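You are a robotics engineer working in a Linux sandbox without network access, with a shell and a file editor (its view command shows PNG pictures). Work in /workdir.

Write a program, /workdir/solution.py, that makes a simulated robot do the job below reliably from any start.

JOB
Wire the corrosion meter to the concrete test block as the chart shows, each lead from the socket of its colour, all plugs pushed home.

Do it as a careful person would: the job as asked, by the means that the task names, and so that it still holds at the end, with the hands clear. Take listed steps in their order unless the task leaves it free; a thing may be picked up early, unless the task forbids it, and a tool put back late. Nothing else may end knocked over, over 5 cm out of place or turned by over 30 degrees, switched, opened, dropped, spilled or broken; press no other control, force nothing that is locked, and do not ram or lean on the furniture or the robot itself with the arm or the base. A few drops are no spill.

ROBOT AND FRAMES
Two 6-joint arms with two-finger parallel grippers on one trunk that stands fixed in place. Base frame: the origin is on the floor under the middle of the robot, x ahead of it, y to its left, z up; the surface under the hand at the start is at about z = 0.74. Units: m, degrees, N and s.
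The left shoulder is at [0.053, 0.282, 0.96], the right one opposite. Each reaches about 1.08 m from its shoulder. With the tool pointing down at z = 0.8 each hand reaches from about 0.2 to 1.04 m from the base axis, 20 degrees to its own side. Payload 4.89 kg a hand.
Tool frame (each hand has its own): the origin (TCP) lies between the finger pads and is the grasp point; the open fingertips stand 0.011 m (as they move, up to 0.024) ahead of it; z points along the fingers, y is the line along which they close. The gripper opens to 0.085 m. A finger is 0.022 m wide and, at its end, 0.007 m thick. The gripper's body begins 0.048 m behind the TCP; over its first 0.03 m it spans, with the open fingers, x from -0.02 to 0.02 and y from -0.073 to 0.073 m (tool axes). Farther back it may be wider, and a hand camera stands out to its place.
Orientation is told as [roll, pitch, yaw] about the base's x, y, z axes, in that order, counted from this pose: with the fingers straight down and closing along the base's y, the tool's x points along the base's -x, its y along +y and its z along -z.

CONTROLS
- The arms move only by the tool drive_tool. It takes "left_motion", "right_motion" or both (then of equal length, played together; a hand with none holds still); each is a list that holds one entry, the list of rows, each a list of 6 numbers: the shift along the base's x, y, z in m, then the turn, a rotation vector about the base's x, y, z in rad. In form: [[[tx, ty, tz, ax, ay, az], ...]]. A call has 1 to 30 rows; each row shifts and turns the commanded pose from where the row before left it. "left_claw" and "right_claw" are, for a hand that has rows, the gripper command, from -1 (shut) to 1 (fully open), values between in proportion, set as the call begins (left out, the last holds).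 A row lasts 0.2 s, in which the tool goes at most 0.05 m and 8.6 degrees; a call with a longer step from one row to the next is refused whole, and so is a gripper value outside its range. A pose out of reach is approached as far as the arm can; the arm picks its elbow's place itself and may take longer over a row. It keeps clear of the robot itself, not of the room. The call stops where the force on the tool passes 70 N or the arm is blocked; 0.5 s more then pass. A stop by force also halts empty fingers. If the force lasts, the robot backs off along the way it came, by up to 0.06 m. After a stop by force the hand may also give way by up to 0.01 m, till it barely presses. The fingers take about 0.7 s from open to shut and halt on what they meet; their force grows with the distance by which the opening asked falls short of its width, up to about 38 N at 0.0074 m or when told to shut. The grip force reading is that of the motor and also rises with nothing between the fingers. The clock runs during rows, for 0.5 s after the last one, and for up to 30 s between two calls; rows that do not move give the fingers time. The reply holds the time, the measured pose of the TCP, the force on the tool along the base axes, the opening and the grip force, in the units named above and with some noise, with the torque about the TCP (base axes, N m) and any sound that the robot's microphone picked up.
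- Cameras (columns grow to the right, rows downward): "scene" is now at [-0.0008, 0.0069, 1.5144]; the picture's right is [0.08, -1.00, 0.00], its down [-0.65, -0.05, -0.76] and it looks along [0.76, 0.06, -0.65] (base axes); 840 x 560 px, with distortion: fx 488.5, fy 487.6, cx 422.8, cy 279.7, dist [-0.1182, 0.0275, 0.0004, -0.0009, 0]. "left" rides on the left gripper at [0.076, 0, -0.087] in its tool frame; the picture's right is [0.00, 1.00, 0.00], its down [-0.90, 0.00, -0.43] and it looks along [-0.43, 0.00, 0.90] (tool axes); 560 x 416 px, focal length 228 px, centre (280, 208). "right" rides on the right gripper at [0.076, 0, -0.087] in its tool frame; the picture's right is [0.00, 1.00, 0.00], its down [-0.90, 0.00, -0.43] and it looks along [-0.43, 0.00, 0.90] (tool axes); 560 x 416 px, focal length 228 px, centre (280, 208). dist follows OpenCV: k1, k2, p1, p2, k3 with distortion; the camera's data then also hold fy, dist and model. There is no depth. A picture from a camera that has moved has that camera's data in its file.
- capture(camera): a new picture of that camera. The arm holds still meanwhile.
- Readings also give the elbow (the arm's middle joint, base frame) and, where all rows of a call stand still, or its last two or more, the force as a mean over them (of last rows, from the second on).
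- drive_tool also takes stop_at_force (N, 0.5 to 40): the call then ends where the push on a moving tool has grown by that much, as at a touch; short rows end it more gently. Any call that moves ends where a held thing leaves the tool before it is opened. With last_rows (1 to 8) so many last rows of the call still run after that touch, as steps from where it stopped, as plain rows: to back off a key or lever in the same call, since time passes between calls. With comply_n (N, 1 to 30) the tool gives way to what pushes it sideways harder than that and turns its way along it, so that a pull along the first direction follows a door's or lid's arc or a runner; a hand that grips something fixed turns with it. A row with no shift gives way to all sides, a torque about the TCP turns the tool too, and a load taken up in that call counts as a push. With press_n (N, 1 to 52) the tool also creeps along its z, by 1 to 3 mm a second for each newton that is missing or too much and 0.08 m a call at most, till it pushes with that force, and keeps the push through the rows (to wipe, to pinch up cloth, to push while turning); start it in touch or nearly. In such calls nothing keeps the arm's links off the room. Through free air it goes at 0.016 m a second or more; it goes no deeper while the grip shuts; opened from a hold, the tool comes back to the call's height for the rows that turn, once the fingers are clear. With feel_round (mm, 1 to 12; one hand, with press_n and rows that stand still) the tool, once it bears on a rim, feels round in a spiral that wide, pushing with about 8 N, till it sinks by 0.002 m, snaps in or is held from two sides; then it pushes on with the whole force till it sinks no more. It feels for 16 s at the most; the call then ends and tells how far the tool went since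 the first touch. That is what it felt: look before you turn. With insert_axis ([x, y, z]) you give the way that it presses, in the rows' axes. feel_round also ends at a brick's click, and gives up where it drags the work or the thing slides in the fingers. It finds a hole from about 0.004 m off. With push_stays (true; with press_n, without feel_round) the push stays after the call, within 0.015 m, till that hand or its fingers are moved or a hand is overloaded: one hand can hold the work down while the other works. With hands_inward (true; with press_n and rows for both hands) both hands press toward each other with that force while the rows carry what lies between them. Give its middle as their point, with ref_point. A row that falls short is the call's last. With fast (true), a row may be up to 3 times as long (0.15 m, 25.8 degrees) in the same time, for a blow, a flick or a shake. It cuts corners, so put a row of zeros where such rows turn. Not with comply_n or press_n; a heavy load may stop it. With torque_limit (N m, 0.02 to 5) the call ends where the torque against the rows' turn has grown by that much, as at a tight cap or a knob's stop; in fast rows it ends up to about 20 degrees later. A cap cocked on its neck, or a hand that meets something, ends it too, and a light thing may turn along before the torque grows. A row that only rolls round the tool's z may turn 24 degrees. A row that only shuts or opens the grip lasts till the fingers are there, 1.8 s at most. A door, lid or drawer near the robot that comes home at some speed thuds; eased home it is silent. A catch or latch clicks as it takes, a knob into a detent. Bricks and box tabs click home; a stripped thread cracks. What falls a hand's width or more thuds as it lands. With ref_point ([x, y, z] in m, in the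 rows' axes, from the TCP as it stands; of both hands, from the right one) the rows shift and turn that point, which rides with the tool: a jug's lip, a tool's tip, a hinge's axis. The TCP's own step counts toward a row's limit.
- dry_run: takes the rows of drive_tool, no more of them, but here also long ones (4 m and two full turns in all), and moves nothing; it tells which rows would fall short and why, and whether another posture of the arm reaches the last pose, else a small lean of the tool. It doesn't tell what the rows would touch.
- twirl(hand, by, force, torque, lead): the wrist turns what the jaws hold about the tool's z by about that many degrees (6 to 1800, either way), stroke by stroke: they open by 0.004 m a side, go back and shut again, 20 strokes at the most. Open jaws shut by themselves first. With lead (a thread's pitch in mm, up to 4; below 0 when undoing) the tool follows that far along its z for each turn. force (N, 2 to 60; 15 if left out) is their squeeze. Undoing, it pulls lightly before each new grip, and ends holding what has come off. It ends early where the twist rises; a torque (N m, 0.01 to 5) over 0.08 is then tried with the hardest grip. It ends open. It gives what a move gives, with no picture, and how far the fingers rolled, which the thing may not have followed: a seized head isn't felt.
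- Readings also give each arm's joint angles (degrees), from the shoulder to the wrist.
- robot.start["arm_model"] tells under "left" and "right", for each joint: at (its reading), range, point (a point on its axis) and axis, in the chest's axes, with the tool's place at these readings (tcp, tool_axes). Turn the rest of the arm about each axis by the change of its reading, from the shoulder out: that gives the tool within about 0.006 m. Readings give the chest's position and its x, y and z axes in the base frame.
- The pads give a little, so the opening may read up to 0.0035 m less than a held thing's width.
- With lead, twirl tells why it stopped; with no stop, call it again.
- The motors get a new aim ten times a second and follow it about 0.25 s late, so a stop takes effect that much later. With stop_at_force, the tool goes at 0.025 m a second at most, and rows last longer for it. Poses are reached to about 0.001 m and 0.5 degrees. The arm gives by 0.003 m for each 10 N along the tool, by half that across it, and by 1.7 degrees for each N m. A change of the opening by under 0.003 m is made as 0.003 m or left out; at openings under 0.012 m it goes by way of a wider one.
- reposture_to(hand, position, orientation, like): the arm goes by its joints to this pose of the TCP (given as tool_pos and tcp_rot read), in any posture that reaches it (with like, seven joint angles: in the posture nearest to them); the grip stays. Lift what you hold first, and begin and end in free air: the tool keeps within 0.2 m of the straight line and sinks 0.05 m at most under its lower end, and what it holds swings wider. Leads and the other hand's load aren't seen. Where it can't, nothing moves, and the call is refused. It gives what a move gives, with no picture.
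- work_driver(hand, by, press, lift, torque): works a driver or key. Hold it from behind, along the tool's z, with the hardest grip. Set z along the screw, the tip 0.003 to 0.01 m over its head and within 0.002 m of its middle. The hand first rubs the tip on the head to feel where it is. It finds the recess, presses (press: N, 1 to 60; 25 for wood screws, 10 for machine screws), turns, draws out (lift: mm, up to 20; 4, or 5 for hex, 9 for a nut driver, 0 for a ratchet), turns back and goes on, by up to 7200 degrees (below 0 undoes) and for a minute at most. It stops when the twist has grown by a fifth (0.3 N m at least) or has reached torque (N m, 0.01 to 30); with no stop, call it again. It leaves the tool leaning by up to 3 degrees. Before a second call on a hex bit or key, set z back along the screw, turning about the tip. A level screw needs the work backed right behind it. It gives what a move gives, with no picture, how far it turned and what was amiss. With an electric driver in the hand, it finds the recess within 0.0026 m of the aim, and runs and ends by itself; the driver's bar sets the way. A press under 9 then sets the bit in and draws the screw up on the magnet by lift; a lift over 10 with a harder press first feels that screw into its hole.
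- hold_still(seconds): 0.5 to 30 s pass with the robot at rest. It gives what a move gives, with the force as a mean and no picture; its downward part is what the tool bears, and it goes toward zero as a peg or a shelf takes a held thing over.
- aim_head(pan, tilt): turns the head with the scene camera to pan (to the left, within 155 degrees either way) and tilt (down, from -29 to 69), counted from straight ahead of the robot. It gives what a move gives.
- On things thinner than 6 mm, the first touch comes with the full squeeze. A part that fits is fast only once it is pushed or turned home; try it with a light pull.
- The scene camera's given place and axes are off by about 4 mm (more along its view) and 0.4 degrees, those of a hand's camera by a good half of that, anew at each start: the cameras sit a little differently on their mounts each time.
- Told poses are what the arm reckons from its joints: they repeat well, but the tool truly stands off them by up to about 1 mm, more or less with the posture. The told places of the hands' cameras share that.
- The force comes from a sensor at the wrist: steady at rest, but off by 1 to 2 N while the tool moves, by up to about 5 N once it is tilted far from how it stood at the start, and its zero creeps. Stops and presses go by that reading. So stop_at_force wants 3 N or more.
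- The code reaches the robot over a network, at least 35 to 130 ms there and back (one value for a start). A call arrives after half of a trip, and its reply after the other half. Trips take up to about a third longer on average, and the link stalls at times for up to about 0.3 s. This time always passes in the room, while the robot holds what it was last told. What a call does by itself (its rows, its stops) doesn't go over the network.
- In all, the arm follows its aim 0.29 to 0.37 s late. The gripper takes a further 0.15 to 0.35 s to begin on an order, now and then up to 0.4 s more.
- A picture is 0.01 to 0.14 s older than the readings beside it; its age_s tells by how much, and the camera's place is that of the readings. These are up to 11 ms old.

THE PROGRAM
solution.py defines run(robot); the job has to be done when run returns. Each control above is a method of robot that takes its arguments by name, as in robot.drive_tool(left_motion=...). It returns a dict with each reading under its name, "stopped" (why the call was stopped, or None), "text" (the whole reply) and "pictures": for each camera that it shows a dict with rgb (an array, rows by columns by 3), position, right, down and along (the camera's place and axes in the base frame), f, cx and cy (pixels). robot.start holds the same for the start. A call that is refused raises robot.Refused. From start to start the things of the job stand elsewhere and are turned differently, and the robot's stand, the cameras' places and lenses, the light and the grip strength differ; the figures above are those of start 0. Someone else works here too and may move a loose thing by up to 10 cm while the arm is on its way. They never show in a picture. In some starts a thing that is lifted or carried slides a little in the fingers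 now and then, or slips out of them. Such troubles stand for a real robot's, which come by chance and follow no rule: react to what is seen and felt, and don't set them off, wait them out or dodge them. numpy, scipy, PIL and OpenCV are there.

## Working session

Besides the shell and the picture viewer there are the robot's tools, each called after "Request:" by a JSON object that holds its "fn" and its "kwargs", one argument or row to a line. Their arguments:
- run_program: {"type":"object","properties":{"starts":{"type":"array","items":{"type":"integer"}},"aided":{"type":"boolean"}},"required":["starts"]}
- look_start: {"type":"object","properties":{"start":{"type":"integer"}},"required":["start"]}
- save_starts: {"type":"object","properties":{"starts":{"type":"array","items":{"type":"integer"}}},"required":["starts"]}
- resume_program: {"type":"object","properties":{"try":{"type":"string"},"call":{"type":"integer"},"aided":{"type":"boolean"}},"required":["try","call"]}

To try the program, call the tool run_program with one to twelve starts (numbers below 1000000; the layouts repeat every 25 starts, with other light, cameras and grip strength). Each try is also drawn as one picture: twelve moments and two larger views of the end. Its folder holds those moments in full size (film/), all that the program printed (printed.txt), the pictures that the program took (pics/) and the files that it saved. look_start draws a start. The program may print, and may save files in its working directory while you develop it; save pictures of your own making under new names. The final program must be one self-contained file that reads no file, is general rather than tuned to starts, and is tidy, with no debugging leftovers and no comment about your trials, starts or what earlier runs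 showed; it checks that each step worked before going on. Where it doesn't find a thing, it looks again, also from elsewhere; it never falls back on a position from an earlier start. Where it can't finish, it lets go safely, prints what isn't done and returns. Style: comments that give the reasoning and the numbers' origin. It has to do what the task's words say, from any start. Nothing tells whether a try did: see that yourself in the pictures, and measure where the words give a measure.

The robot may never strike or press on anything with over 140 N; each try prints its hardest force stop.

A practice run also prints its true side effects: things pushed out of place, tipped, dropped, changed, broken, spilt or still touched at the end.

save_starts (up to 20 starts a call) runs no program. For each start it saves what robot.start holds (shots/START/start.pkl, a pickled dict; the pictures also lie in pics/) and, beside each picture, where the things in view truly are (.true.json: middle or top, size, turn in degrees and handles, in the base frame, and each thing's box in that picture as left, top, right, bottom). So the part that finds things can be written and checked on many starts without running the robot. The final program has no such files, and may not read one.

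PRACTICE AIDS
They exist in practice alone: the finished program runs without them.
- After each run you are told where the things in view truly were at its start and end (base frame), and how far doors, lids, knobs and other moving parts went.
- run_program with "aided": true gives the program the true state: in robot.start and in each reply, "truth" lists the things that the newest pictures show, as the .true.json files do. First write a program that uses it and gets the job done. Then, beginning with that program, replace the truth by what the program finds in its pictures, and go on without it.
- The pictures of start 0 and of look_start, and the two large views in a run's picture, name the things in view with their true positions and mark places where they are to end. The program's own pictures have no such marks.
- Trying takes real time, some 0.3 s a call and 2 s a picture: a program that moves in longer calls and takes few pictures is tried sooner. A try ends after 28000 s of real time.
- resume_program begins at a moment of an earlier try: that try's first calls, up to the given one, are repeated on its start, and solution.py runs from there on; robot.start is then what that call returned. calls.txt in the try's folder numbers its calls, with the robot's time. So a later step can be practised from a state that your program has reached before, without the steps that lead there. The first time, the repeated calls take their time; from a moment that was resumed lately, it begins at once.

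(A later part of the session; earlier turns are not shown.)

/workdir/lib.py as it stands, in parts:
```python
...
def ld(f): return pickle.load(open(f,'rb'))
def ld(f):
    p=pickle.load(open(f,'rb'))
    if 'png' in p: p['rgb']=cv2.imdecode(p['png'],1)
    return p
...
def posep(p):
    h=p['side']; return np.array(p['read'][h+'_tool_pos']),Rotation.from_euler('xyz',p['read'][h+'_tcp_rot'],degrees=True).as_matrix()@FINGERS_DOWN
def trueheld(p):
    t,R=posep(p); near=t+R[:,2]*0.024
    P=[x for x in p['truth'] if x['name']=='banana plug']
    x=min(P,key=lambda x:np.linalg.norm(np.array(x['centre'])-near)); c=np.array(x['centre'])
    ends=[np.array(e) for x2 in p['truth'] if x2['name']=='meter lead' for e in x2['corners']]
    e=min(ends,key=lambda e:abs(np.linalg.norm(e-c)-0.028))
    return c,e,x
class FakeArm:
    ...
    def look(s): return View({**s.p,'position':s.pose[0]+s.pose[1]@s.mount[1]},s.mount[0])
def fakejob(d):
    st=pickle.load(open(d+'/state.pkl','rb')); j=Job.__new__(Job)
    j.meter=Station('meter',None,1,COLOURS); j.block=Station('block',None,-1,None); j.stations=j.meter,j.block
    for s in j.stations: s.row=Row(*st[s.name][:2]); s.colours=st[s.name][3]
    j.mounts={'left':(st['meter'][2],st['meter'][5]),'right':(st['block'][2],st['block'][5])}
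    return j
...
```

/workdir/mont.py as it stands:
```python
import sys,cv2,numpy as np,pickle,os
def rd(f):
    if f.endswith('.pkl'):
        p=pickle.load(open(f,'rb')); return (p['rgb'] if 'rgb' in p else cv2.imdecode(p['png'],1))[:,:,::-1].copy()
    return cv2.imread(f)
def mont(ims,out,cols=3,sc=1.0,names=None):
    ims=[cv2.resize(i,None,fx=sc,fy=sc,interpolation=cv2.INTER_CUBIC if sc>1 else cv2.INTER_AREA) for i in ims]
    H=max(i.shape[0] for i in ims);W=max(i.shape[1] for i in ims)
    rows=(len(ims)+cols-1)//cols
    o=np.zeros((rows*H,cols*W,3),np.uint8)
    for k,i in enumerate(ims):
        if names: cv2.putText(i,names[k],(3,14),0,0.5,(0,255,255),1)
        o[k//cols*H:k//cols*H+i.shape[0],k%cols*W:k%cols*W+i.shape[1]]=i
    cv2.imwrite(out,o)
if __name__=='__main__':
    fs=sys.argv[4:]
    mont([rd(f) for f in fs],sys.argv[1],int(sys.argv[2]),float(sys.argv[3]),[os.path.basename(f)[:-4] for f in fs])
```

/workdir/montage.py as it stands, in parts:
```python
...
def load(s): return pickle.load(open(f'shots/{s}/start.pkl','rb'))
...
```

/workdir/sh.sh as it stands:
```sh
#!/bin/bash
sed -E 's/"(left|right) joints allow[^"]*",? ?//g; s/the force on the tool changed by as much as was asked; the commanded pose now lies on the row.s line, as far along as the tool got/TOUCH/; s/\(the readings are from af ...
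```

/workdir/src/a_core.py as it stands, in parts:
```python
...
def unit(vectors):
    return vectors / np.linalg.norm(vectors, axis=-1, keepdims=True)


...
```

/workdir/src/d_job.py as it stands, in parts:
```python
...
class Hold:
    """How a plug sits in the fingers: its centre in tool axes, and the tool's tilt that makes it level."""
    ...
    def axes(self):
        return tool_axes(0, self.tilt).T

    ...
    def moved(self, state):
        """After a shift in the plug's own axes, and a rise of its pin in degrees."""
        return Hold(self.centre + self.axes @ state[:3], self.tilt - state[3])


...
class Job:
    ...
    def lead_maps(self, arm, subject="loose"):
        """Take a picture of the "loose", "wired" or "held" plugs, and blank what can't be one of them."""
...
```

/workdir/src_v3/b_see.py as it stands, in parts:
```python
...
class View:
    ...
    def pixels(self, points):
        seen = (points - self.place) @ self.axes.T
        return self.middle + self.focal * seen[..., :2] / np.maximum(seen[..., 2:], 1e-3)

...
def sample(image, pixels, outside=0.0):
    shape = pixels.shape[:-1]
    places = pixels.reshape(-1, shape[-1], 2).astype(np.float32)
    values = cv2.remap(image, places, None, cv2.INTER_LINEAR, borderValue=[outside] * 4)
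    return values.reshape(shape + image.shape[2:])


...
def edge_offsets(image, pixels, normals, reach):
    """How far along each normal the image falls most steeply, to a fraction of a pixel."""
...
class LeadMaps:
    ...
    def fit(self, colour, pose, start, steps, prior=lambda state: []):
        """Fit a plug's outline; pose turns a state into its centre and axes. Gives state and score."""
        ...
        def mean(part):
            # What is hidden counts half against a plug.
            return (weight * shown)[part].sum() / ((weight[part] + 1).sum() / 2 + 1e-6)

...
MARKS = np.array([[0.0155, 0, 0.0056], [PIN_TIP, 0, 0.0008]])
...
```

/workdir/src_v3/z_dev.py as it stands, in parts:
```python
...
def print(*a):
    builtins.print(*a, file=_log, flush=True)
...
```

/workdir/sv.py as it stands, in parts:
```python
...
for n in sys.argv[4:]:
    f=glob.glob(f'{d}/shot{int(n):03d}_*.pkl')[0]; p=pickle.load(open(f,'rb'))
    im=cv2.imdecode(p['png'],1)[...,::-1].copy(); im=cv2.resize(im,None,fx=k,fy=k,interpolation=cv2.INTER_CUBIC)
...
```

View /workdir/v/a.png

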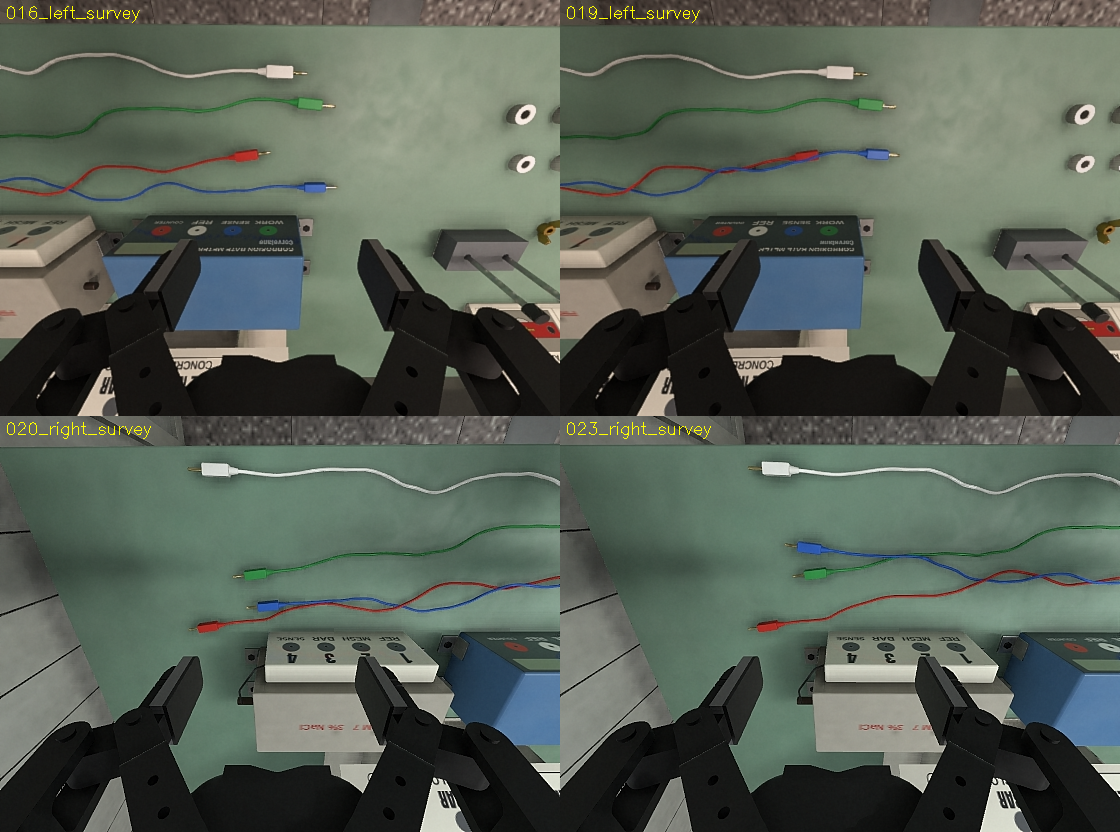

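```bash
cd /workdir && cat > t31.py <<'EOF'
from lib import *
import re,collections
out=[]
for d in sorted(glob.glob(sys.argv[1])):
    t=open(d+'/log.txt').read()
    for blk in re.split(r'(?=(?:wire|move|tug) (?:green|blue|white|red) (?:meter|block))',t)[1:]:
        w=blk.split()
        for m in re.finditer(r'\[(\d+)\]   hold \[([^\]]*)\] \[([^\]]*)\] s(\S+) (\w*)',blk):
            p=ld(glob.glob(f'{d}/shot{int(m.group(1)):03d}_*')[0])
            c,e,x=trueheld(p); t_,R=posep(p)
            ax=unit(c-e); tilt=np.degrees(np.arcsin(R[:,2]@ax))
            r=np.array(m.group(2).split(),float); s=np.array(m.group(3).split(),float)
            out.append((w[1],w[2],d[-5:],int(m.group(1)),13-tilt,r[3],s[3],*((c-t_)@R*1e3),r[0],r[2],s[0],s[2],float(m.group(4))))
pickle.dump(out,open('holds.pkl','wb'))
G=collections.defaultdict(list)
for o in out: G[o[:2]].append(o[4:])
for k,v in sorted(G.items()):
    v=np.array(v); print(k,len(v),'true',v[:,0].mean().round(1),v[:,0].std().round(1),'rough err',(v[:,1]-v[:,0]).mean().round(1),(v[:,1]-v[:,0]).std().round(1),'marks err',(v[:,2]-v[:,0]).mean().round(1),(v[:,2]-v[:,0]).std().round(1))
for o in out:
    if abs(o[4])>2.5 or abs(o[6])>3.5: print(o[:4],np.round(o[4:],1))
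EOF
python3 t31.py 'runs/01[127]*'
```

```text
('blue', 'block') 32 true -0.4 3.2 rough err -0.8 1.3 marks err -0.5 1.1
('blue', 'meter') 32 true 11.8 28.6 rough err -12.4 28.0 marks err -15.0 28.6
('green', 'block') 31 true 0.8 1.5 rough err -0.6 0.9 marks err -0.3 1.0
('green', 'meter') 32 true 0.8 1.5 rough err 0.1 1.1 marks err -3.1 1.3
('red', 'block') 32 true 10.6 22.0 rough err -11.5 22.2 marks err -10.3 22.0
('red', 'meter') 32 true 11.8 22.0 rough err -13.3 21.5 marks err -13.5 21.3
('white', 'block') 31 true 2.5 12.9 rough err 0.4 12.6 marks err -3.7 13.0
('white', 'meter') 33 true 0.9 4.8 rough err 2.7 4.4 marks err -2.8 5.0
('red', 'meter', 'art11', 40) [23.7 -1.5  0.2 -7.3 -0.5 25.6  0.2  0.9  0.6  0.2  0.8]
('green', 'block', 'art11', 46) [ 3.2  1.7  3.3 -9.3 -0.  24.5  1.  -0.4 -0.2  0.   0.8]
('blue', 'block', 'art11', 86) [-12.8 -10.8 -11.5  -5.   -0.3  23.4   1.2   1.1   1.9   0.5   0.8]
('red', 'block', 'art14', 34) [24.3 -2.   1.5 -8.9 -0.1 24.4 -1.6  1.4 -0.2 -0.   0.8]
('red', 'meter', 'art14', 40) [ 3.3  0.4  1.3 -6.8  0.5 23.9 -0.1 -0.4 -0.8 -0.2  0.7]
('green', 'meter', 'art14', 46) [ 3.6  2.3  0.4 -7.9 -0.6 23.8 -0.2 -0.4  0.   0.   1. ]
('blue', 'meter', 'art14', 71) [ 0.2 -2.  -4.1 -8.2  0.5 25.3  0.7  0.8  1.7  0.5  0.9]
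('red', 'block', 'art15', 31) [ 4.2  1.6  3.4 -8.   0.3 25.3 -0.2  0.4 -0.2  0.   0.8]
('blue', 'block', 'art15', 49) [ 4.4  0.9  3.2 -8.8 -0.7 25.  -0.9  1.  -0.1  0.   0.9]
('green', 'meter', 'art15', 55) [ 2.9  2.2 -1.5 -7.9  0.  23.7  0.1  0.2  0.9  0.3  0.9]
('white', 'block', 'art17', 22) [73.1  4.5 -1.6 -5.8  0.3 24.5  2.5 -2.1  0.7  0.2  0.5]
('blue', 'meter', 'art17', 46) [88.9  0.9 -1.4 -7.3  0.6 24.5 -0.   0.6  1.   0.3  0.8]
('blue', 'block', 'art17', 52) [ 2.6  0.3  0.1 -6.9 -0.3 23.6 -0.1  0.2  0.1  0.   0.9]
('green', 'block', 'art17', 58) [ 3.8  2.9  3.  -8.4  0.3 25.   1.  -0.   0.2  0.1  0.9]
('green', 'meter', 'art17', 64) [ 3.4  3.6  0.1 -9.7  0.8 23.8  2.8 -0.3  1.9  0.6  0.9]
('blue', 'meter', 'art19', 46) [90.4 -0.6 -2.9 -6.5 -0.6 25.4  0.4  0.2  0.7  0.2  1. ]
('red', 'block', 'tart2', 46) [-4.1 -4.9 -5.2 -4.1  0.7 23.3  0.5  0.2  0.6  0.1  0.9]
('blue', 'block', 'tart2', 52) [-4.6 -3.1 -4.1 -6.3  1.2 22.2 -0.1  0.2  0.4  0.1  0.8]
('green', 'meter', 'tart2', 64) [  3.1   2.7   0.5 -10.2  -0.   23.7   1.6  -0.6   0.4   0.2   0.9]
('red', 'meter', 'art20', 34) [72.8 -0.5 -0.1 -7.5 -0.2 23.6 -0.   0.1 -0.1 -0.   0.8]
('white', 'meter', 'tart3', 34) [ 0.3  3.4 -3.8 -5.   0.2 25.6  2.1 -2.3  0.3  0.   0.5]
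('red', 'meter', 'tart3', 46) [ 9.5 -0.9 -1.  -7.2 -0.1 24.2  0.4  0.5  0.7  0.2  0.9]
('blue', 'block', 'tart3', 58) [ 2.7  0.8  0.7 -8.4 -0.6 24.4  0.3 -0.   0.1  0.1  1. ]
('red', 'meter', 't1011', 40) [14.2  0.6  0.3 -7.6 -0.  25.3 -0.7  0.4 -0.1 -0.   0.8]
('blue', 'block', 't1011', 80) [-5.5 -4.6 -5.3 -4.   0.4 23.8 -0.3  0.4  0.3  0.   0.9]
('red', 'block', 't2014', 25) [22.7 -1.  -1.3 -6.7  0.2 25.5 -0.1  0.4  0.3  0.1  0.8]
('red', 'meter', 'art21', 40) [10.9 -2.  -2.3 -5.2  0.4 25.  -1.1  0.9  0.1 -0.   0.8]
('blue', 'meter', 'art21', 46) [78.  -0.3 -4.1 -5.4 -0.2 25.5 -0.9  0.7  0.8  0.2  0.8]
('green', 'meter', 'art21', 58) [-1.4  0.5 -4.  -6.1  0.1 25.9 -0.2  0.1  0.6  0.1  0.9]
('red', 'meter', 'art23', 34) [ 9.8  3.7 -1.  -7.5 -0.1 26.4 -1.6  0.5  0.3  0.1  0.7]
('red', 'block', 'art23', 40) [12.9 -1.1 -0.  -6.2 -0.1 26.  -0.4  0.7  0.1  0.   0.8]
('blue', 'meter', 'art23', 46) [47.6 -1.1 -3.  -7.6 -0.7 25.6 -0.2  0.4  0.6  0.1  0.9]
('blue', 'block', 'art23', 52) [-5.3 -4.1 -4.1 -6.5 -0.3 24.6 -0.   0.4  0.4  0.1  0.9]
('green', 'meter', 'art23', 64) [ 0.2  0.3 -4.5 -6.8 -0.2 24.7  0.1 -0.1  0.8  0.2  0.9]
('red', 'meter', 't4002', 43) [45.8  0.8  1.3 -7.9 -0.2 25.5  0.6  0.6  0.8  0.3  0.9]
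('red', 'block', 't4002', 49) [59.6 -2.5  0.  -8.3 -0.4 25.7  1.   0.2  0.3  0.1  0.9]
('green', 'meter', 't4002', 55) [ 0.8  0.4 -4.2 -7.5 -0.8 24.9  0.8 -0.   1.4  0.4  1. ]
('blue', 'meter', 't4002', 81) [ 0.5 -0.2 -3.9 -7.7 -0.4 25.3  0.7  0.2  1.4  0.4  1. ]
('green', 'block', 't4002', 93) [ 2.9  3.1  4.1 -6.1  0.2 24.9  0.8 -0.8 -0.6 -0.1  1. ]
('red', 'meter', 't5003', 34) [ 8.4 -1.8 -2.8 -6.8 -0.6 25.   0.3  0.3  0.7  0.2  0.9]
('red', 'meter', 't6005', 37) [11.9  2.2  1.9 -7.   0.1 25.8 -0.9  0.6  0.2  0.1  0.8]
('green', 'meter', 't6005', 49) [ 2.8  1.8 -2.1 -7.9  0.2 25.6  0.6 -0.3  1.2  0.4  1. ]
('blue', 'meter', 't6005', 55) [78.2  5.9 -3.4 -6.4  0.3 25.9 -4.1  1.8  0.9  0.2  0.8]
('red', 'meter', 't8007', 37) [67.  -1.7 -1.4 -7.   0.4 25.5  0.3  0.2  0.3  0.1  0.9]
('blue', 'meter', 't8007', 49) [ 0.5 -0.9 -3.8 -6.9  0.1 25.   0.1  0.4  0.9  0.2  0.9]
('green', 'meter', 't8007', 61) [ 5.2  2.9  1.  -7.4  0.  26.1  0.6  0.1  0.7  0.2  0.9]
('green', 'block', 't8007', 67) [ 4.9  2.2  3.1 -6.1 -0.  25.5  1.5 -1.1 -0.2  0.   0.9]
('red', 'meter', 't9008', 22) [31.  -2.9 -1.1 -6.6  0.8 26.2  0.6  0.3  0.3  0.1  0.9]
('red', 'block', 't9008', 28) [ 3.  -0.5  2.2 -7.3  0.  26.2  0.1  0.3 -0.2 -0.   0.9]
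('white', 'meter', 't9008', 40) [ 4.8  9.   2.6 -5.4 -0.  23.9  1.4 -0.7  1.2  0.4  0.7]
('blue', 'meter', 't9008', 70) [-12.6  -1.1  -3.2  -6.7  -0.   25.4   1.3  -0.7   0.8   0.2   0.6]
('white', 'meter', '10002', 40) [26.7  6.  -3.4 -6.   0.3 24.5  2.1 -2.1  0.8  0.2  0.4]
('red', 'block', '10002', 46) [16.   0.8  0.7 -6.3 -0.6 25.4 -0.8  0.2 -0.4 -0.1  0.8]
('blue', 'meter', '10002', 61) [ 2.7  2.2 -2.  -3.7 -0.2 25.5 -0.2 -1.7 -0.8 -0.3  0.7]
('red', 'block', '10003', 52) [25.2 -1.8  0.9 -7.4  0.4 26.2 -0.6  0.6 -0.3 -0.1  0.9]
('blue', 'meter', '10003', 64) [-1.3 -2.7 -5.5 -6.  -0.6 24.6 -0.6  0.6  0.8  0.2  0.9]
('red', 'meter', '10005', 31) [11.  -0.9 -1.5 -7.  -0.2 27.4  1.7  0.4  1.6  0.5  0.9]
('red', 'meter', '10006', 34) [-0.  -0.6 -5.3 -5.5 -0.6 26.4  1.2 -0.1  0.8  0.2  0.7]
('green', 'block', '10006', 53) [ 2.9  2.4  1.6 -7.  -0.1 25.1  0.7  0.   0.6  0.2  0.9]
('blue', 'block', '10006', 59) [ 4.5  2.4  2.4 -5.9 -0.1 26.1 -0.4  0.3 -0.1  0.   0.9]
('red', 'meter', '10007', 37) [-7.6 -8.1 -9.7 -5.7 -0.4 24.   0.6  0.5  1.1  0.3  0.9]
('white', 'meter', '10007', 43) [ 4.3  6.   0.  -4.8 -0.3 25.7  1.  -2.1 -0.4 -0.1  0.5]
('blue', 'meter', '10007', 61) [ 0.1 -0.3 -4.4 -8.   0.1 25.7  1.   0.1  1.5  0.4  0.8]
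('green', 'meter', '10007', 67) [ 0.9  0.9 -4.2 -8.  -0.5 26.7  0.7 -0.4  0.8  0.2  0.9]
('red', 'meter', '10008', 34) [74.4 -0.7 -1.1 -6.4  0.3 25.5 -0.2  0.1  0.2  0.   0.9]
('blue', 'meter', '10008', 60) [-0.6 -0.3 -4.7 -6.8 -0.2 26.9  0.4  0.1  1.3  0.4  0.9]
('green', 'meter', '10008', 66) [-0.6  1.2 -5.3 -8.7 -0.4 25.2  0.9 -0.1  1.7  0.5  1. ]
('red', 'block', '10011', 43) [69.  -1.3 -0.4 -7.3  0.2 26.2 -1.   0.5 -0.4 -0.1  0.9]
('blue', 'meter', '10011', 55) [-1.5 -1.5 -3.7 -6.3  0.4 26.1 -0.5  0.8  0.9  0.2  0.9]
('red', 'block', '10014', 46) [ 8.4  6.7 -0.1 -7.3 -0.1 26.2 -3.2  1.2  0.1  0.   0.8]
('blue', 'meter', '10019', 52) [ 0.5 -0.3 -5.6 -5.7  0.4 25.6  0.1  0.1  1.2  0.3  0.9]
('red', 'block', '10021', 46) [91.5 -1.5  0.4 -6.5 -0.1 26.1  0.5 -0.7 -0.9 -0.3  0.8]
('blue', 'meter', '10021', 58) [ 0.8 -1.2 -3.9 -6.8 -0.3 25.7  0.2  0.5  1.1  0.3  0.9]
('red', 'meter', '10023', 34) [ -9.4  -7.7 -10.9  -5.2  -0.3  23.7   0.7   0.7   1.6   0.4   0.9]
('white', 'meter', '10023', 40) [ 0.5  4.4 -3.8 -5.4 -0.3 24.5  1.3 -2.1  0.4  0.1  0.6]
('blue', 'meter', '10023', 58) [ 1.2 -1.3 -5.  -6.9  0.5 25.  -0.2  0.5  0.8  0.2  0.8]
('blue', 'meter', '10024', 58) [ 0.9 -1.6 -3.9 -7.   0.2 25.4 -0.4  0.5  0.6  0.2  0.9]
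```

```bash
cd /workdir && cat > t32.py <<'EOF'
from lib import *
H=pickle.load(open('holds.pkl','rb'))
ims=[]
for key in [('blue','meter'),('blue','block'),('green','meter'),('green','block'),('white','meter')]:
    for o in [o for o in H if o[:2]==key and o[2] in ('10007','10008','10019','10021','10023','10024')][:6]:
        p=ld(glob.glob(f'runs/017_start{o[2]}/shot{o[3]:03d}_*')[0])
        im=cv2.resize(p['rgb'][245:300,258:302,::-1],None,fx=5,fy=5,interpolation=cv2.INTER_NEAREST)
        im=cv2.convertScaleAbs(im,alpha=1.4)
        cv2.putText(im,f'{key[0][0]}{key[1][0]} t{o[4]:.1f} r{o[5]:.1f} m{o[6]:.1f}',(2,12),0,0.45,(0,255,255),1); ims.append(im)
cv2.imwrite('v/a.png',np.vstack([np.hstack(ims[i:i+6]) for i in range(0,len(ims),6)]))
EOF
python3 t32.py
```

```text
(no output)
```

View /workdir/v/a.png

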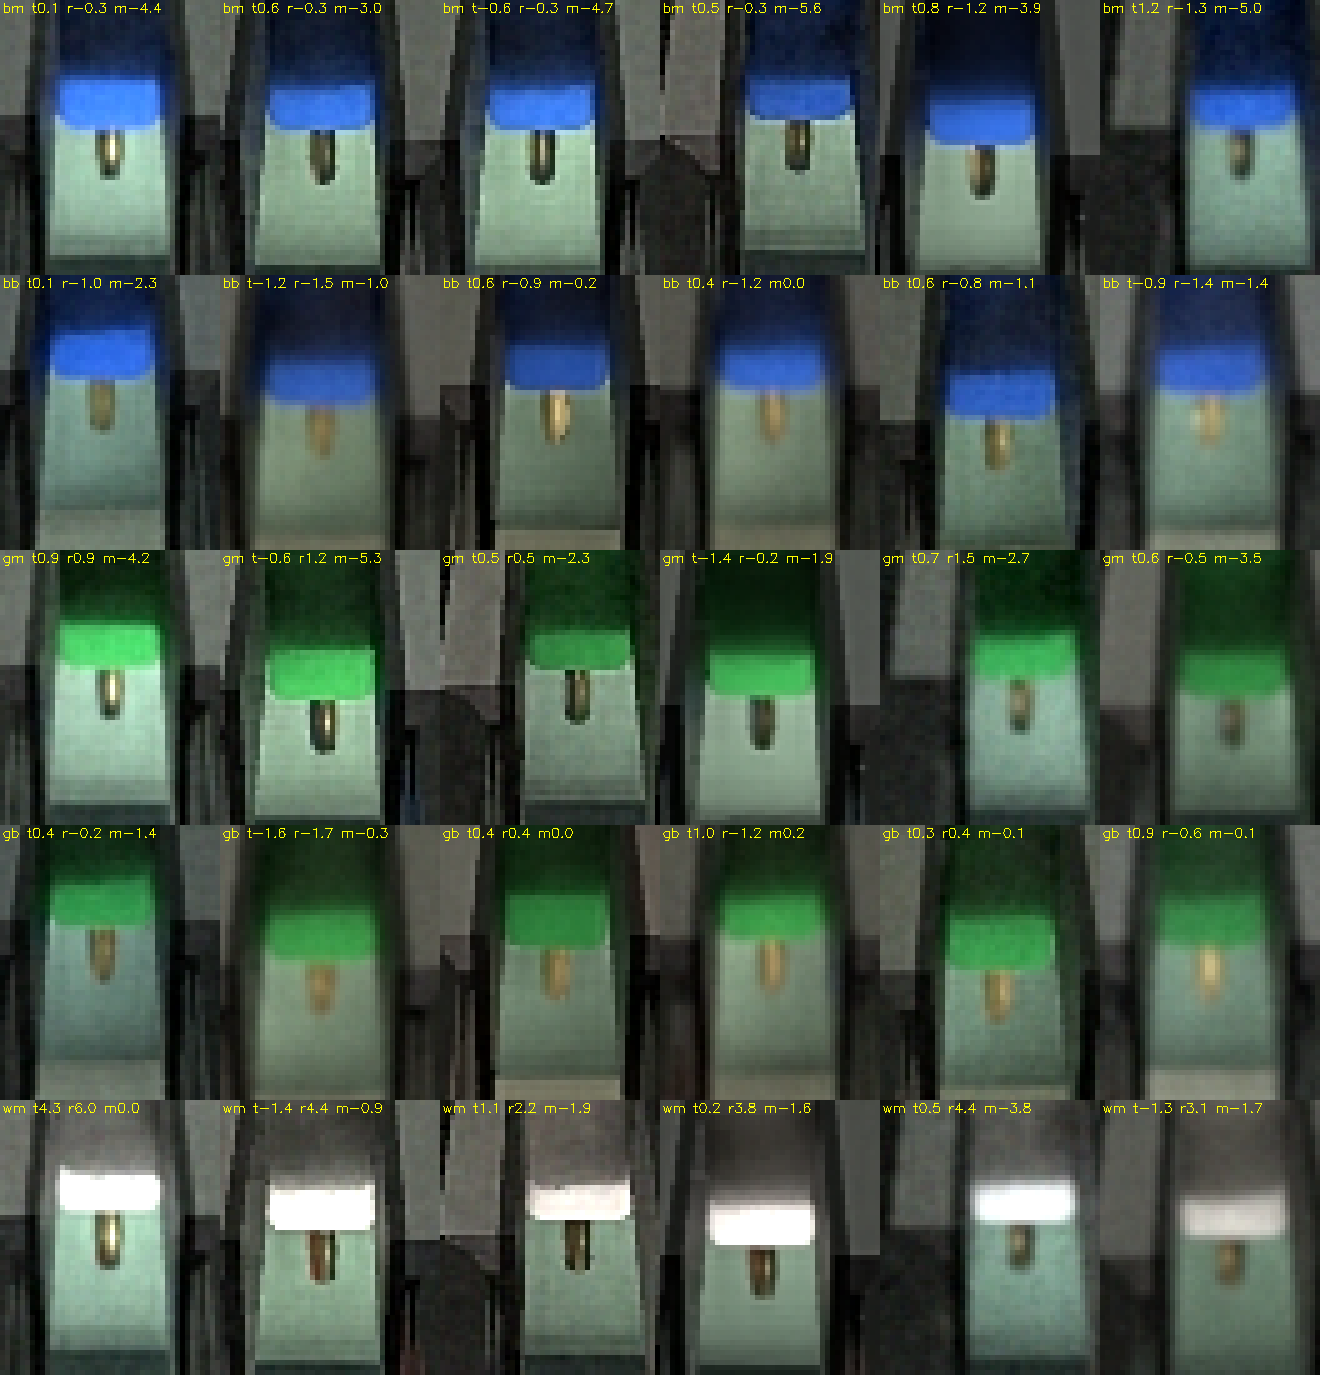

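```bash
cd /workdir && cat > t33.py <<'EOF'
from lib import *
import collections,os
if not os.path.exists('holdset.pkl'):
    S=[]
    H=pickle.load(open('holds.pkl','rb'))
    dirs={d[-5:]:d for d in glob.glob('runs/01[127]*')}
    for o in H:
        d=dirs[o[2]]; p=ld(glob.glob(f'{d}/shot{o[3]:03d}_*')[0])
        t,R=posep(p); near=t+R[:,2]*0.024
        x=min([x for x in p['truth'] if x['name']=='banana plug'],key=lambda x:np.linalg.norm(np.array(x['centre'])-near)); c=np.array(x['centre'])
        ends=np.array([e for x2 in p['truth'] if x2['name']=='meter lead' for e in x2['corners']])
        e=ends[np.linalg.norm(ends-(c-0.028*np.array([1,0,0])),axis=1).argmin()]
        pitch=13-np.degrees(np.arcsin(R[:,2]@unit(c-e)))
        j=fakejob(d); arm=FakeArm(p,j.mounts[p['side']])
        maps=j.lead_maps(arm,'held'); hold=Hold(np.array([-0.0068,0,0.0253]),13)
        pose=lambda s:(t+R@hold.moved(s).centre,R@hold.moved(s).axes)
        spread=np.array([0.003,0.001,0.0015,5])
        rough,score=maps.fit(o[0],pose,np.zeros(4),spread,lambda s:1.5*s/spread)
        S.append(dict(key=o[:4],d=d,pitch=pitch,rough=rough,score=score,centre=(c-t)@R))
    pickle.dump(S,open('holdset.pkl','wb'))
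S=pickle.load(open('holdset.pkl','rb'))
def rows_new(view,centre,axes,wd,wl):
    down=np.array([[0.0,1.0]])
    corners=view.pixels(centre+(MARKS[0]+[[0,-0.004,0],[0,0.004,0]])@axes.T)
    plug,behind=sample(view.rgb,corners+[[(0,-4)],[(0,5)]]).mean(1)
    front=(corners[:,1]+edge_offsets(view.rgb@(plug-behind),corners,down,3)).mean()
    tip=np.array([(view.pixels(centre+axes@MARKS[1])[0]+b,front+9) for b in (-0.7,0,0.7)])
    if wd is None:
        im=np.linalg.norm(view.rgb/(behind+8)-behind/(behind+8),axis=2).astype(np.float32).clip(0,wl)
    else:
        brass=view.log[...,:2].min(2)-view.log[...,2]
        im=(brass+wd*(np.log(behind+8).mean()-view.log.mean(2)).clip(0,wl)).astype(np.float32)
    tip[:,1]+=edge_offsets(im,tip,down,5)
    pin,beyond=sample(im,tip+[[(0,-2)],[(0,3)]]).mean(1)
    return np.array([front,tip[:,1].mean()]),pin-beyond
variants={'old':(0,1),'d.3':(0.3,2),'d.6':(0.6,2),'d1c.3':(1,0.3),'d2c.2':(2,0.2),'n.4':(None,0.4),'n.6':(None,0.6),'n1':(None,1)}
E=collections.defaultdict(lambda:collections.defaultdict(list))
for s in S:
    p=ld(glob.glob(f"{s['d']}/shot{s['key'][3]:03d}_*")[0]); j=fakejob(s['d']); arm=FakeArm(p,j.mounts[p['side']]); view=arm.look(); t,R=arm.pose
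    hold=Hold(np.array([-0.0068,0,0.0253]),13); pose=lambda st:(t+R@hold.moved(st).centre,R@hold.moved(st).axes)
    spread=np.array([0.003,0.001,0.0015,5]); rough=s['rough']; side=rough*(0,1,0,0)
    for name,v in variants.items():
        rows,c=rows_new(view,*pose(rough),*v)
        def misfit(st):
            ce,tu=pose(st); return np.r_[(view.pixels(ce+MARKS@tu.T)[:,1]-rows)/0.4,(st-side)/spread]
        st=least_squares(misfit,rough,x_scale=spread).x
        E[name][s['key'][:2]].append((st[3]-s['pitch'],c))
    E['rough'][s['key'][:2]].append((rough[3]-s['pitch'],1))
for name,G in E.items():
    a=np.vstack(list(G.values()))
    print(f'{name:6}',' '.join(f"{k[0][0]}{k[1][0]} {np.median(np.array(v)[:,0]):5.1f}" for k,v in sorted(G.items())),'| sd',a[:,0].std().round(2),'pct',np.percentile(a[:,0],[1,5,50,95,99]).round(1),'c',np.percentile(a[:,1],[0,1,5,50]).round(2))
EOF
time python3 t33.py
```

```text
old    bb  -0.6 bm  -4.1 gb  -0.5 gm  -3.1 rb  -0.9 rm  -3.4 wb  -1.7 wm  -2.2 | sd 12.21 pct [-71.2 -21.1  -1.7   1.    1.5] c [0.14 0.15 0.2  0.3 ]
d.3    bb  -0.5 bm  -2.2 gb  -0.5 gm  -1.7 rb  -0.8 rm  -2.0 wb  -1.5 wm  -1.9 | sd 12.23 pct [-70.9 -21.   -1.3   1.1   1.6] c [0.14 0.23 0.26 0.38]
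d.6    bb  -0.5 bm  -1.7 gb  -0.4 gm  -1.3 rb  -0.8 rm  -1.7 wb  -1.4 wm  -1.8 | sd 12.23 pct [-70.7 -20.9  -1.1   1.1   1.7] c [0.12 0.21 0.25 0.48]
d1c.3  bb  -0.6 bm  -0.7 gb  -0.4 gm  -0.2 rb  -0.7 rm  -1.0 wb  -1.3 wm  -0.9 | sd 12.25 pct [-70.3 -20.8  -0.6   1.5   2. ] c [0.09 0.18 0.22 0.44]
d2c.2  bb  -0.3 bm   0.3 gb  -0.3 gm   0.4 rb  -0.3 rm  -0.4 wb  -0.9 wm  -0.5 | sd 12.3 pct [-69.7 -20.6  -0.3   1.9   2.5] c [0.08 0.1  0.17 0.46]
n.4    bb  -0.2 bm   0.0 gb  -0.5 gm   0.3 rb  -2.0 rm  -0.7 wb  -1.1 wm  -0.6 | sd 12.35 pct [-69.5 -20.6  -0.4   1.9   2.8] c [-0.03  0.    0.12  0.26]
n.6    bb  -0.5 bm  -0.3 gb  -0.9 gm   0.0 rb  -2.7 rm  -0.8 wb  -1.6 wm  -0.9 | sd 12.35 pct [-69.9 -22.5  -0.7   1.7   2.1] c [-0.04 -0.    0.15  0.41]
n1     bb  -1.2 bm  -0.8 gb  -1.9 gm  -0.4 rb  -5.2 rm  -1.2 wb  -1.6 wm  -1.3 | sd 12.33 pct [-70.1 -22.7  -1.2   1.3   1.9] c [-0.51  0.05  0.17  0.48]
rough  bb  -0.5 bm  -1.1 gb  -0.2 gm   0.5 rb  -1.9 rm  -2.7 wb   2.7 wm   3.9 | sd 12.59 pct [-67.9 -22.   -0.1   4.3   5.4] c [1. 1. 1. 1.]
real	1m31.187s
user	1m29.522s
sys	0m2.159s
```

```bash
cd /workdir && sed -i "s/^variants=.*/variants={'old':(0,1),'d1c.3':(1,0.3),'d1c.2':(1,0.2),'d1.5c.2':(1.5,0.2),'d1.5c.3':(1.5,0.3),'d1c.4':(1,0.4),'d2c.2':(2,0.2)}/; s/^for s in S:/for s in [s for s in S if abs(s['pitch']-s['rough'][3])<6.5]:/" t33.py && python3 t33.py
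```

```text
old    bb  -0.6 bm  -3.8 gb  -0.5 gm  -3.1 rb  -0.5 rm  -1.8 wb  -1.6 wm  -2.1 | sd 1.99 pct [-8.  -4.8 -1.5  1.1  1.5] c [0.14 0.15 0.2  0.3 ]
d1c.3  bb  -0.6 bm  -0.5 gb  -0.4 gm  -0.2 rb  -0.3 rm  -0.5 wb  -1.2 wm  -0.8 | sd 1.49 pct [-7.3 -2.2 -0.5  1.6  2. ] c [0.09 0.18 0.22 0.43]
d1c.2  bb  -0.5 bm  -1.3 gb  -0.4 gm  -1.2 rb  -0.2 rm  -0.7 wb  -1.1 wm  -1.2 | sd 1.72 pct [-7.6 -3.6 -0.7  1.4  1.9] c [0.14 0.18 0.21 0.38]
d1.5c.2 bb  -0.3 bm  -0.1 gb  -0.4 gm  -0.2 rb  -0.2 rm  -0.2 wb  -1.0 wm  -0.7 | sd 1.65 pct [-7.6 -2.6 -0.4  1.8  2.4] c [0.11 0.14 0.19 0.41]
d1.5c.3 bb  -0.5 bm  -0.3 gb  -0.4 gm   0.1 rb  -0.3 rm  -0.2 wb  -1.2 wm  -0.5 | sd 1.62 pct [-8.5 -2.2 -0.4  1.8  2.5] c [-0.02  0.11  0.2   0.51]
d1c.4  bb  -0.6 bm  -0.6 gb  -0.4 gm  -0.2 rb  -0.3 rm  -0.5 wb  -1.3 wm  -1.0 | sd 1.46 pct [-6.9 -2.3 -0.6  1.5  1.9] c [0.09 0.18 0.23 0.49]
d2c.2  bb  -0.3 bm   0.3 gb  -0.3 gm   0.4 rb  -0.1 rm   0.1 wb  -0.9 wm  -0.5 | sd 1.8 pct [-8.3 -3.5 -0.2  1.9  2.5] c [0.08 0.12 0.17 0.46]
rough  bb  -0.5 bm  -0.9 gb  -0.2 gm   0.5 rb  -1.0 rm  -1.2 wb   2.7 wm   3.9 | sd 2.15 pct [-3.4 -2.4  0.2  4.4  5.5] c [1. 1. 1. 1.]
```

```bash
cd /workdir && for s in 10003 10024 10007; do python3 - $s <<'EOF' | ./sh.sh | cut -c1-190
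import sys,re
L=open(f'/workdir/runs/017_start{sys.argv[1]}/detail.txt').read().split('\n')
n=0
for i,l in enumerate(L):
    if "{'stop_at_force': 8}" in l and 'stopped' in l and n<2:
        n+=1; print('\n'.join(L[i-3:i+2])); print()
EOF
done
```

```text
138 r 302.2 {'stop_at_force': np.float64(31.700092113946887)} [0.7986, -0.1592, 0.8145] [-1.0, -9.7, 0.0] [-5.0, -1.0, 3.5] 0.0129 38.7 ['heard: snap', "stopped in row 9 (right hand): TOUCH"
139 r 304.2 {'stop_at_force': np.float64(28.99909049430735)} [0.7993, -0.1591, 0.8145] [-1.2, -8.5, 0.1] [-31.8, -3.7, 7.2] 0.0129 38.6 []
140 r 306.1 {'right_claw': -0.43529411764705883} [0.7993, -0.1592, 0.8145] [-1.2, -8.5, 0.1] [0.1, 0.5, 0.5] 0.0241 0.1 []
141 r 307.6 {'stop_at_force': 8} [0.8054, -0.1594, 0.8238] [-1.0, -8.7, 0.2] [-0.6, 0.0, 0.6] 0.0241 0.0 ["stopped in row 2 (right hand): TOUCH"]
142 r 311.4 {'stop_at_force': 8} [0.7357, -0.1596, 0.823] [-1.0, -8.8, 0.2] [0.4, 0.0, 0.2] 0.0241 0.1 []

211 r 479.6 {'stop_at_force': np.float64(15.198269986371523)} [0.7937, -0.2098, 0.8136] [0.1, -12.8, 0.1] [4.8, 0.0, -0.2] 0.0129 38.8 ['heard: snap', "stopped in row 8 (right hand): TOUCH"]
212 r 481.9 {'stop_at_force': np.float64(34.0)} [0.7957, -0.2097, 0.8143] [-0.1, -11.8, 0.1] [-33.4, -3.9, 5.4] 0.0129 38.7 []
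213 r 484.3 {'right_claw': -0.43529411764705883} [0.7957, -0.2097, 0.8145] [-0.1, -11.7, 0.1] [-0.8, 0.3, -0.1] 0.0241 0.0 []
214 r 486.3 {'stop_at_force': 8} [0.8041, -0.2095, 0.8363] [0.1, -12.8, 0.0] [-4.0, -1.0, 2.4] 0.0241 0.1 ["stopped in row 3 (right hand): TOUCH"]
215 r 490.0 {'stop_at_force': 8} [0.7373, -0.2233, 0.8354] [0.1, -13.7, 0.0] [0.6, 0.6, -0.1] 0.0241 0.0 []

108 r 227.2 {'stop_at_force': np.float64(15.99688844244941)} [0.7964, -0.1594, 0.8134] [0.0, -12.1, -0.2] [2.8, 1.4, -2.5] 0.0127 29.7 ['heard: snap', "stopped in row 10 (right hand): TOUCH"
109 r 229.3 {'stop_at_force': np.float64(34.0)} [0.797, -0.1596, 0.8137] [-0.3, -11.5, 0.0] [-30.2, -2.5, 4.3] 0.0127 29.8 []
110 r 231.5 {'right_claw': -0.43529411764705883} [0.797, -0.1597, 0.8138] [-0.3, -11.4, 0.0] [-1.3, -0.2, -0.8] 0.024 0.1 []
111 r 233.1 {'stop_at_force': 8} [0.804, -0.1595, 0.8277] [0.0, -12.8, 0.0] [-4.0, -0.4, 0.6] 0.024 0.3 ["stopped in row 2 (right hand): TOUCH"]
112 r 236.8 {'stop_at_force': 8} [0.7362, -0.1647, 0.8266] [0.0, -12.9, 0.0] [0.0, 0.5, -1.2] 0.024 0.1 []

134 l 291.7 {'stop_at_force': np.float64(27.90972464738827)} [0.7974, 0.0101, 0.8128] [0.3, -12.2, -0.3] [-1.9, -1.5, 3.0] 0.0132 29.8 ['heard: snap', "stopped in row 8 (left hand): TOUCH"]
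135 l 293.7 {'stop_at_force': np.float64(32.1097624589515)} [0.7981, 0.01, 0.8128] [0.6, -11.0, -0.2] [-28.0, 3.2, 7.9] 0.0132 29.9 []
136 l 295.8 {'left_claw': -0.43529411764705883} [0.7981, 0.0101, 0.8127] [0.6, -11.0, -0.3] [0.6, -1.7, 1.4] 0.024 0.1 []
137 l 297.4 {'stop_at_force': 8} [0.8042, 0.0098, 0.8232] [0.4, -11.6, -0.1] [-0.3, -1.2, 0.8] 0.024 0.7 ["stopped in row 2 (left hand): TOUCH"]
138 l 301.1 {'stop_at_force': 8} [0.7535, -0.0385, 0.823] [0.4, -11.6, -0.2] [1.4, -1.0, 1.0] 0.024 0.0 []

143 l 316.6 {'stop_at_force': np.float64(19.50015027689837)} [0.7941, -0.0398, 0.8102] [0.4, -22.1, -0.1] [-0.6, 2.1, 0.3] 0.0127 34.2 ['heard: snap', "stopped in row 13 (left hand): TOUCH"]
144 l 318.5 {'stop_at_force': np.float64(33.40010882152172)} [0.7942, -0.0399, 0.8104] [0.8, -21.6, -0.3] [-26.6, 7.3, 5.5] 0.0127 34.9 []
145 l 320.8 {'left_claw': -0.43529411764705883} [0.7942, -0.0399, 0.8104] [0.8, -21.7, -0.3] [0.3, 0.7, 0.7] 0.024 0.0 []
146 l 324.0 {'stop_at_force': 8} [0.8008, -0.0405, 0.8633] [0.4, -21.7, -0.2] [-2.6, 0.7, 2.9] 0.024 0.7 ["stopped in row 5 (left hand): TOUCH"]
147 l 327.8 {'stop_at_force': 8} [0.7337, -0.0268, 0.8625] [0.5, -22.2, -0.2] [1.6, 0.8, 1.2] 0.024 0.0 []

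169 l 380.5 {'stop_at_force': np.float64(28.0)} [0.7979, 0.0102, 0.8141] [0.1, -12.0, 0.0] [-1.3, 0.3, 3.0] 0.0127 34.5 ['heard: snap', "stopped in row 9 (left hand): TOUCH"]
170 l 382.7 {'stop_at_force': np.float64(32.700015547562)} [0.7986, 0.0099, 0.8147] [0.5, -10.7, -0.1] [-32.4, 5.4, 7.6] 0.0127 34.9 []
171 l 384.8 {'left_claw': -0.43529411764705883} [0.7986, 0.01, 0.8147] [0.5, -10.8, -0.1] [-0.1, 0.3, 0.5] 0.024 0.1 []
172 l 386.2 {'stop_at_force': 8} [0.8041, 0.0103, 0.8218] [0.2, -11.4, -0.1] [-0.3, 0.6, 0.8] 0.024 0.1 ["stopped in row 2 (left hand): TOUCH"]
173 l 390.0 {'stop_at_force': 8} [0.7406, 0.0394, 0.8216] [0.2, -11.4, -0.1] [0.5, 0.1, 0.6] 0.024 0.2 []
```

```bash
cd /workdir && tail -32 runs/017_start10006/detail.txt | head -16 | ./sh.sh | cut -c1-170; python3 - <<'EOF'
import cv2
im=cv2.imread('/workdir/runs/017_start10006/film.png'); cv2.imwrite('/workdir/v/a.png',cv2.resize(im[600:],None,fx=1.3,fy=1.3))
EOF
```

```text
403 shot 100 survey
404 shot 101 survey
405 l 1024.8 {'left_claw': -0.05882352941176472} [0.7529, -0.0742, 0.9101] [-0.3, -30.0, 69.8] [0.1, 1.0, 1.0] 0.0397 0.1 []
406 l 1026.3 {} [0.7522, -0.0744, 0.808] [-0.3, -30.0, 69.8] [0.2, 0.9, 1.3] 0.0397 0.2 []
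407 shot 102 approach
408 l 1028.7 {} [0.7547, -0.0723, 0.7835] [-0.3, -30.0, 70.3] [-0.1, 0.5, 1.4] 0.0397 0.2 []
409 l 1030.4 {'stop_at_force': 6} [0.7575, -0.0639, 0.7681] [-0.3, -30.0, 70.3] [0.1, 0.3, 1.6] 0.0397 0.1 []
410 l 1031.9 {'left_claw': -1.0} [0.7576, -0.0639, 0.7682] [-0.3, -30.0, 70.3] [0.2, 0.2, 1.5] 0.032 36.2 []
411 l 1033.6 {'stop_at_force': 8} [0.7542, -0.0734, 0.7852] [-0.3, -30.0, 70.3] [0.4, 0.1, 1.2] 0.032 35.6 []
412 l 1042.3 {'stop_at_force': 8} [0.7283, 0.1123, 0.7868] [-0.4, -29.9, 102.6] [0.2, -3.5, 1.1] 0.032 36.0 ["stopped in row 14 (left hand): TOUCH"]
413 l 1044.1 {'stop_at_force': 4} [0.7286, 0.1111, 0.7718] [-0.4, -29.9, 102.7] [0.3, -3.0, 2.5] 0.032 35.9 ["stopped in row 5 (left hand): TOUCH"]
414 l 1045.8 {'left_claw': -0.05882352941176472} [0.7287, 0.1114, 0.7715] [-0.5, -29.9, 102.4] [-1.0, -2.9, 2.6] 0.0339 0.1 []
415 l 1050.1 {'stop_at_force': 8} [0.7282, 0.1098, 0.8522] [-0.4, -29.7, 102.3] [-0.1, -4.7, -1.3] 0.0419 20.5 ["stopped in row 7 (left hand): TOUCH"]
416 l 1053.8 {'stop_at_force': 8} [0.7294, 0.0419, 0.8522] [-0.5, -29.9, 102.7] [-0.5, 0.9, 1.1] 0.0419 20.6 []
417 l 1057.9 {'stop_at_force': 8} [0.7277, 0.0998, 0.8988] [0.2, -29.7, 101.7] [0.8, -2.9, -1.7] 0.0419 20.8 ["stopped in row 7 (left hand): TOUCH"]
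418 l 1061.6 {'stop_at_force': 8} [0.7463, 0.0325, 0.8986] [0.0, -30.0, 102.0] [-0.5, 0.8, 1.2] 0.0419 21.1 []
```

View /workdir/v/a.png

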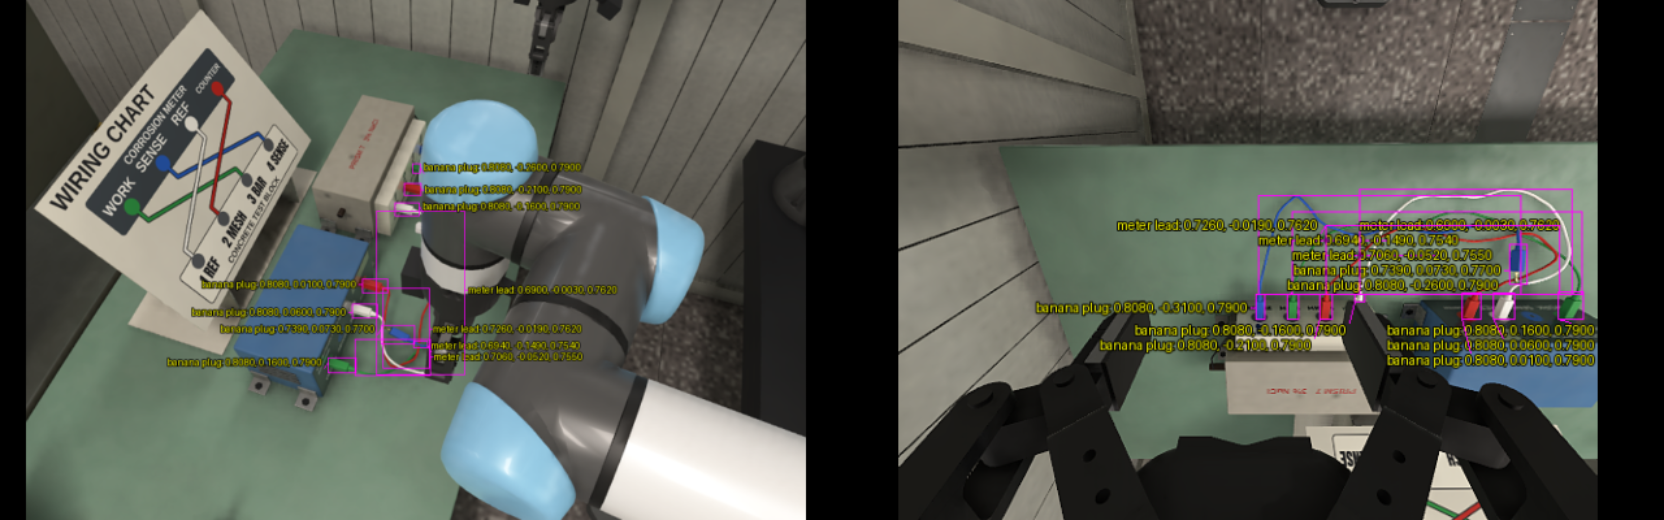

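```bash
cd /workdir && cat > t34.py <<'EOF'
from lib import *
import re
ims=[]
for d in sorted(glob.glob('runs/01[0127]*')):
    t=open(d+'/log.txt').read()
    for blk in re.split(r'(?=(?:wire|move|tug) (?:green|blue|white|red) (?:meter|block))',t)[1:]:
        w=blk.split()
        if w[0]!='wire' or 'CROSSED' not in blk: continue
        hv=re.findall(r'\[(\d+)\]   hover (.*)',blk); ho=re.findall(r'\[(\d+)\]   hold ',blk)
        hx=any('CROSSED' in l for l in blk.split('\n') if 'hold' in l)
        for n,tag in ([(hv[-1][0],'X' if 'CROSSED' in hv[-1][1] else '')] if hv else [])+([(ho[0],'X' if hx else '')] if ho else []):
            p=ld(glob.glob(f'{d}/shot{int(n):03d}_*')[0])
            im=cv2.resize(p['rgb'][150:310,220:340,::-1],None,fx=1.7,fy=1.7,interpolation=cv2.INTER_CUBIC)
            cv2.putText(im,f'{d[5:8]} {d.split("start")[1]} {w[1][0]}{w[2][0]} {n} {tag}',(2,12),0,0.45,(0,255,255),1); ims.append(im)
while len(ims)%8: ims.append(ims[0]*0)
cv2.imwrite('v/a.png',np.vstack([np.hstack(ims[i:i+8]) for i in range(0,len(ims),8)]))
EOF
python3 t34.py
```

```text
(no output)
```

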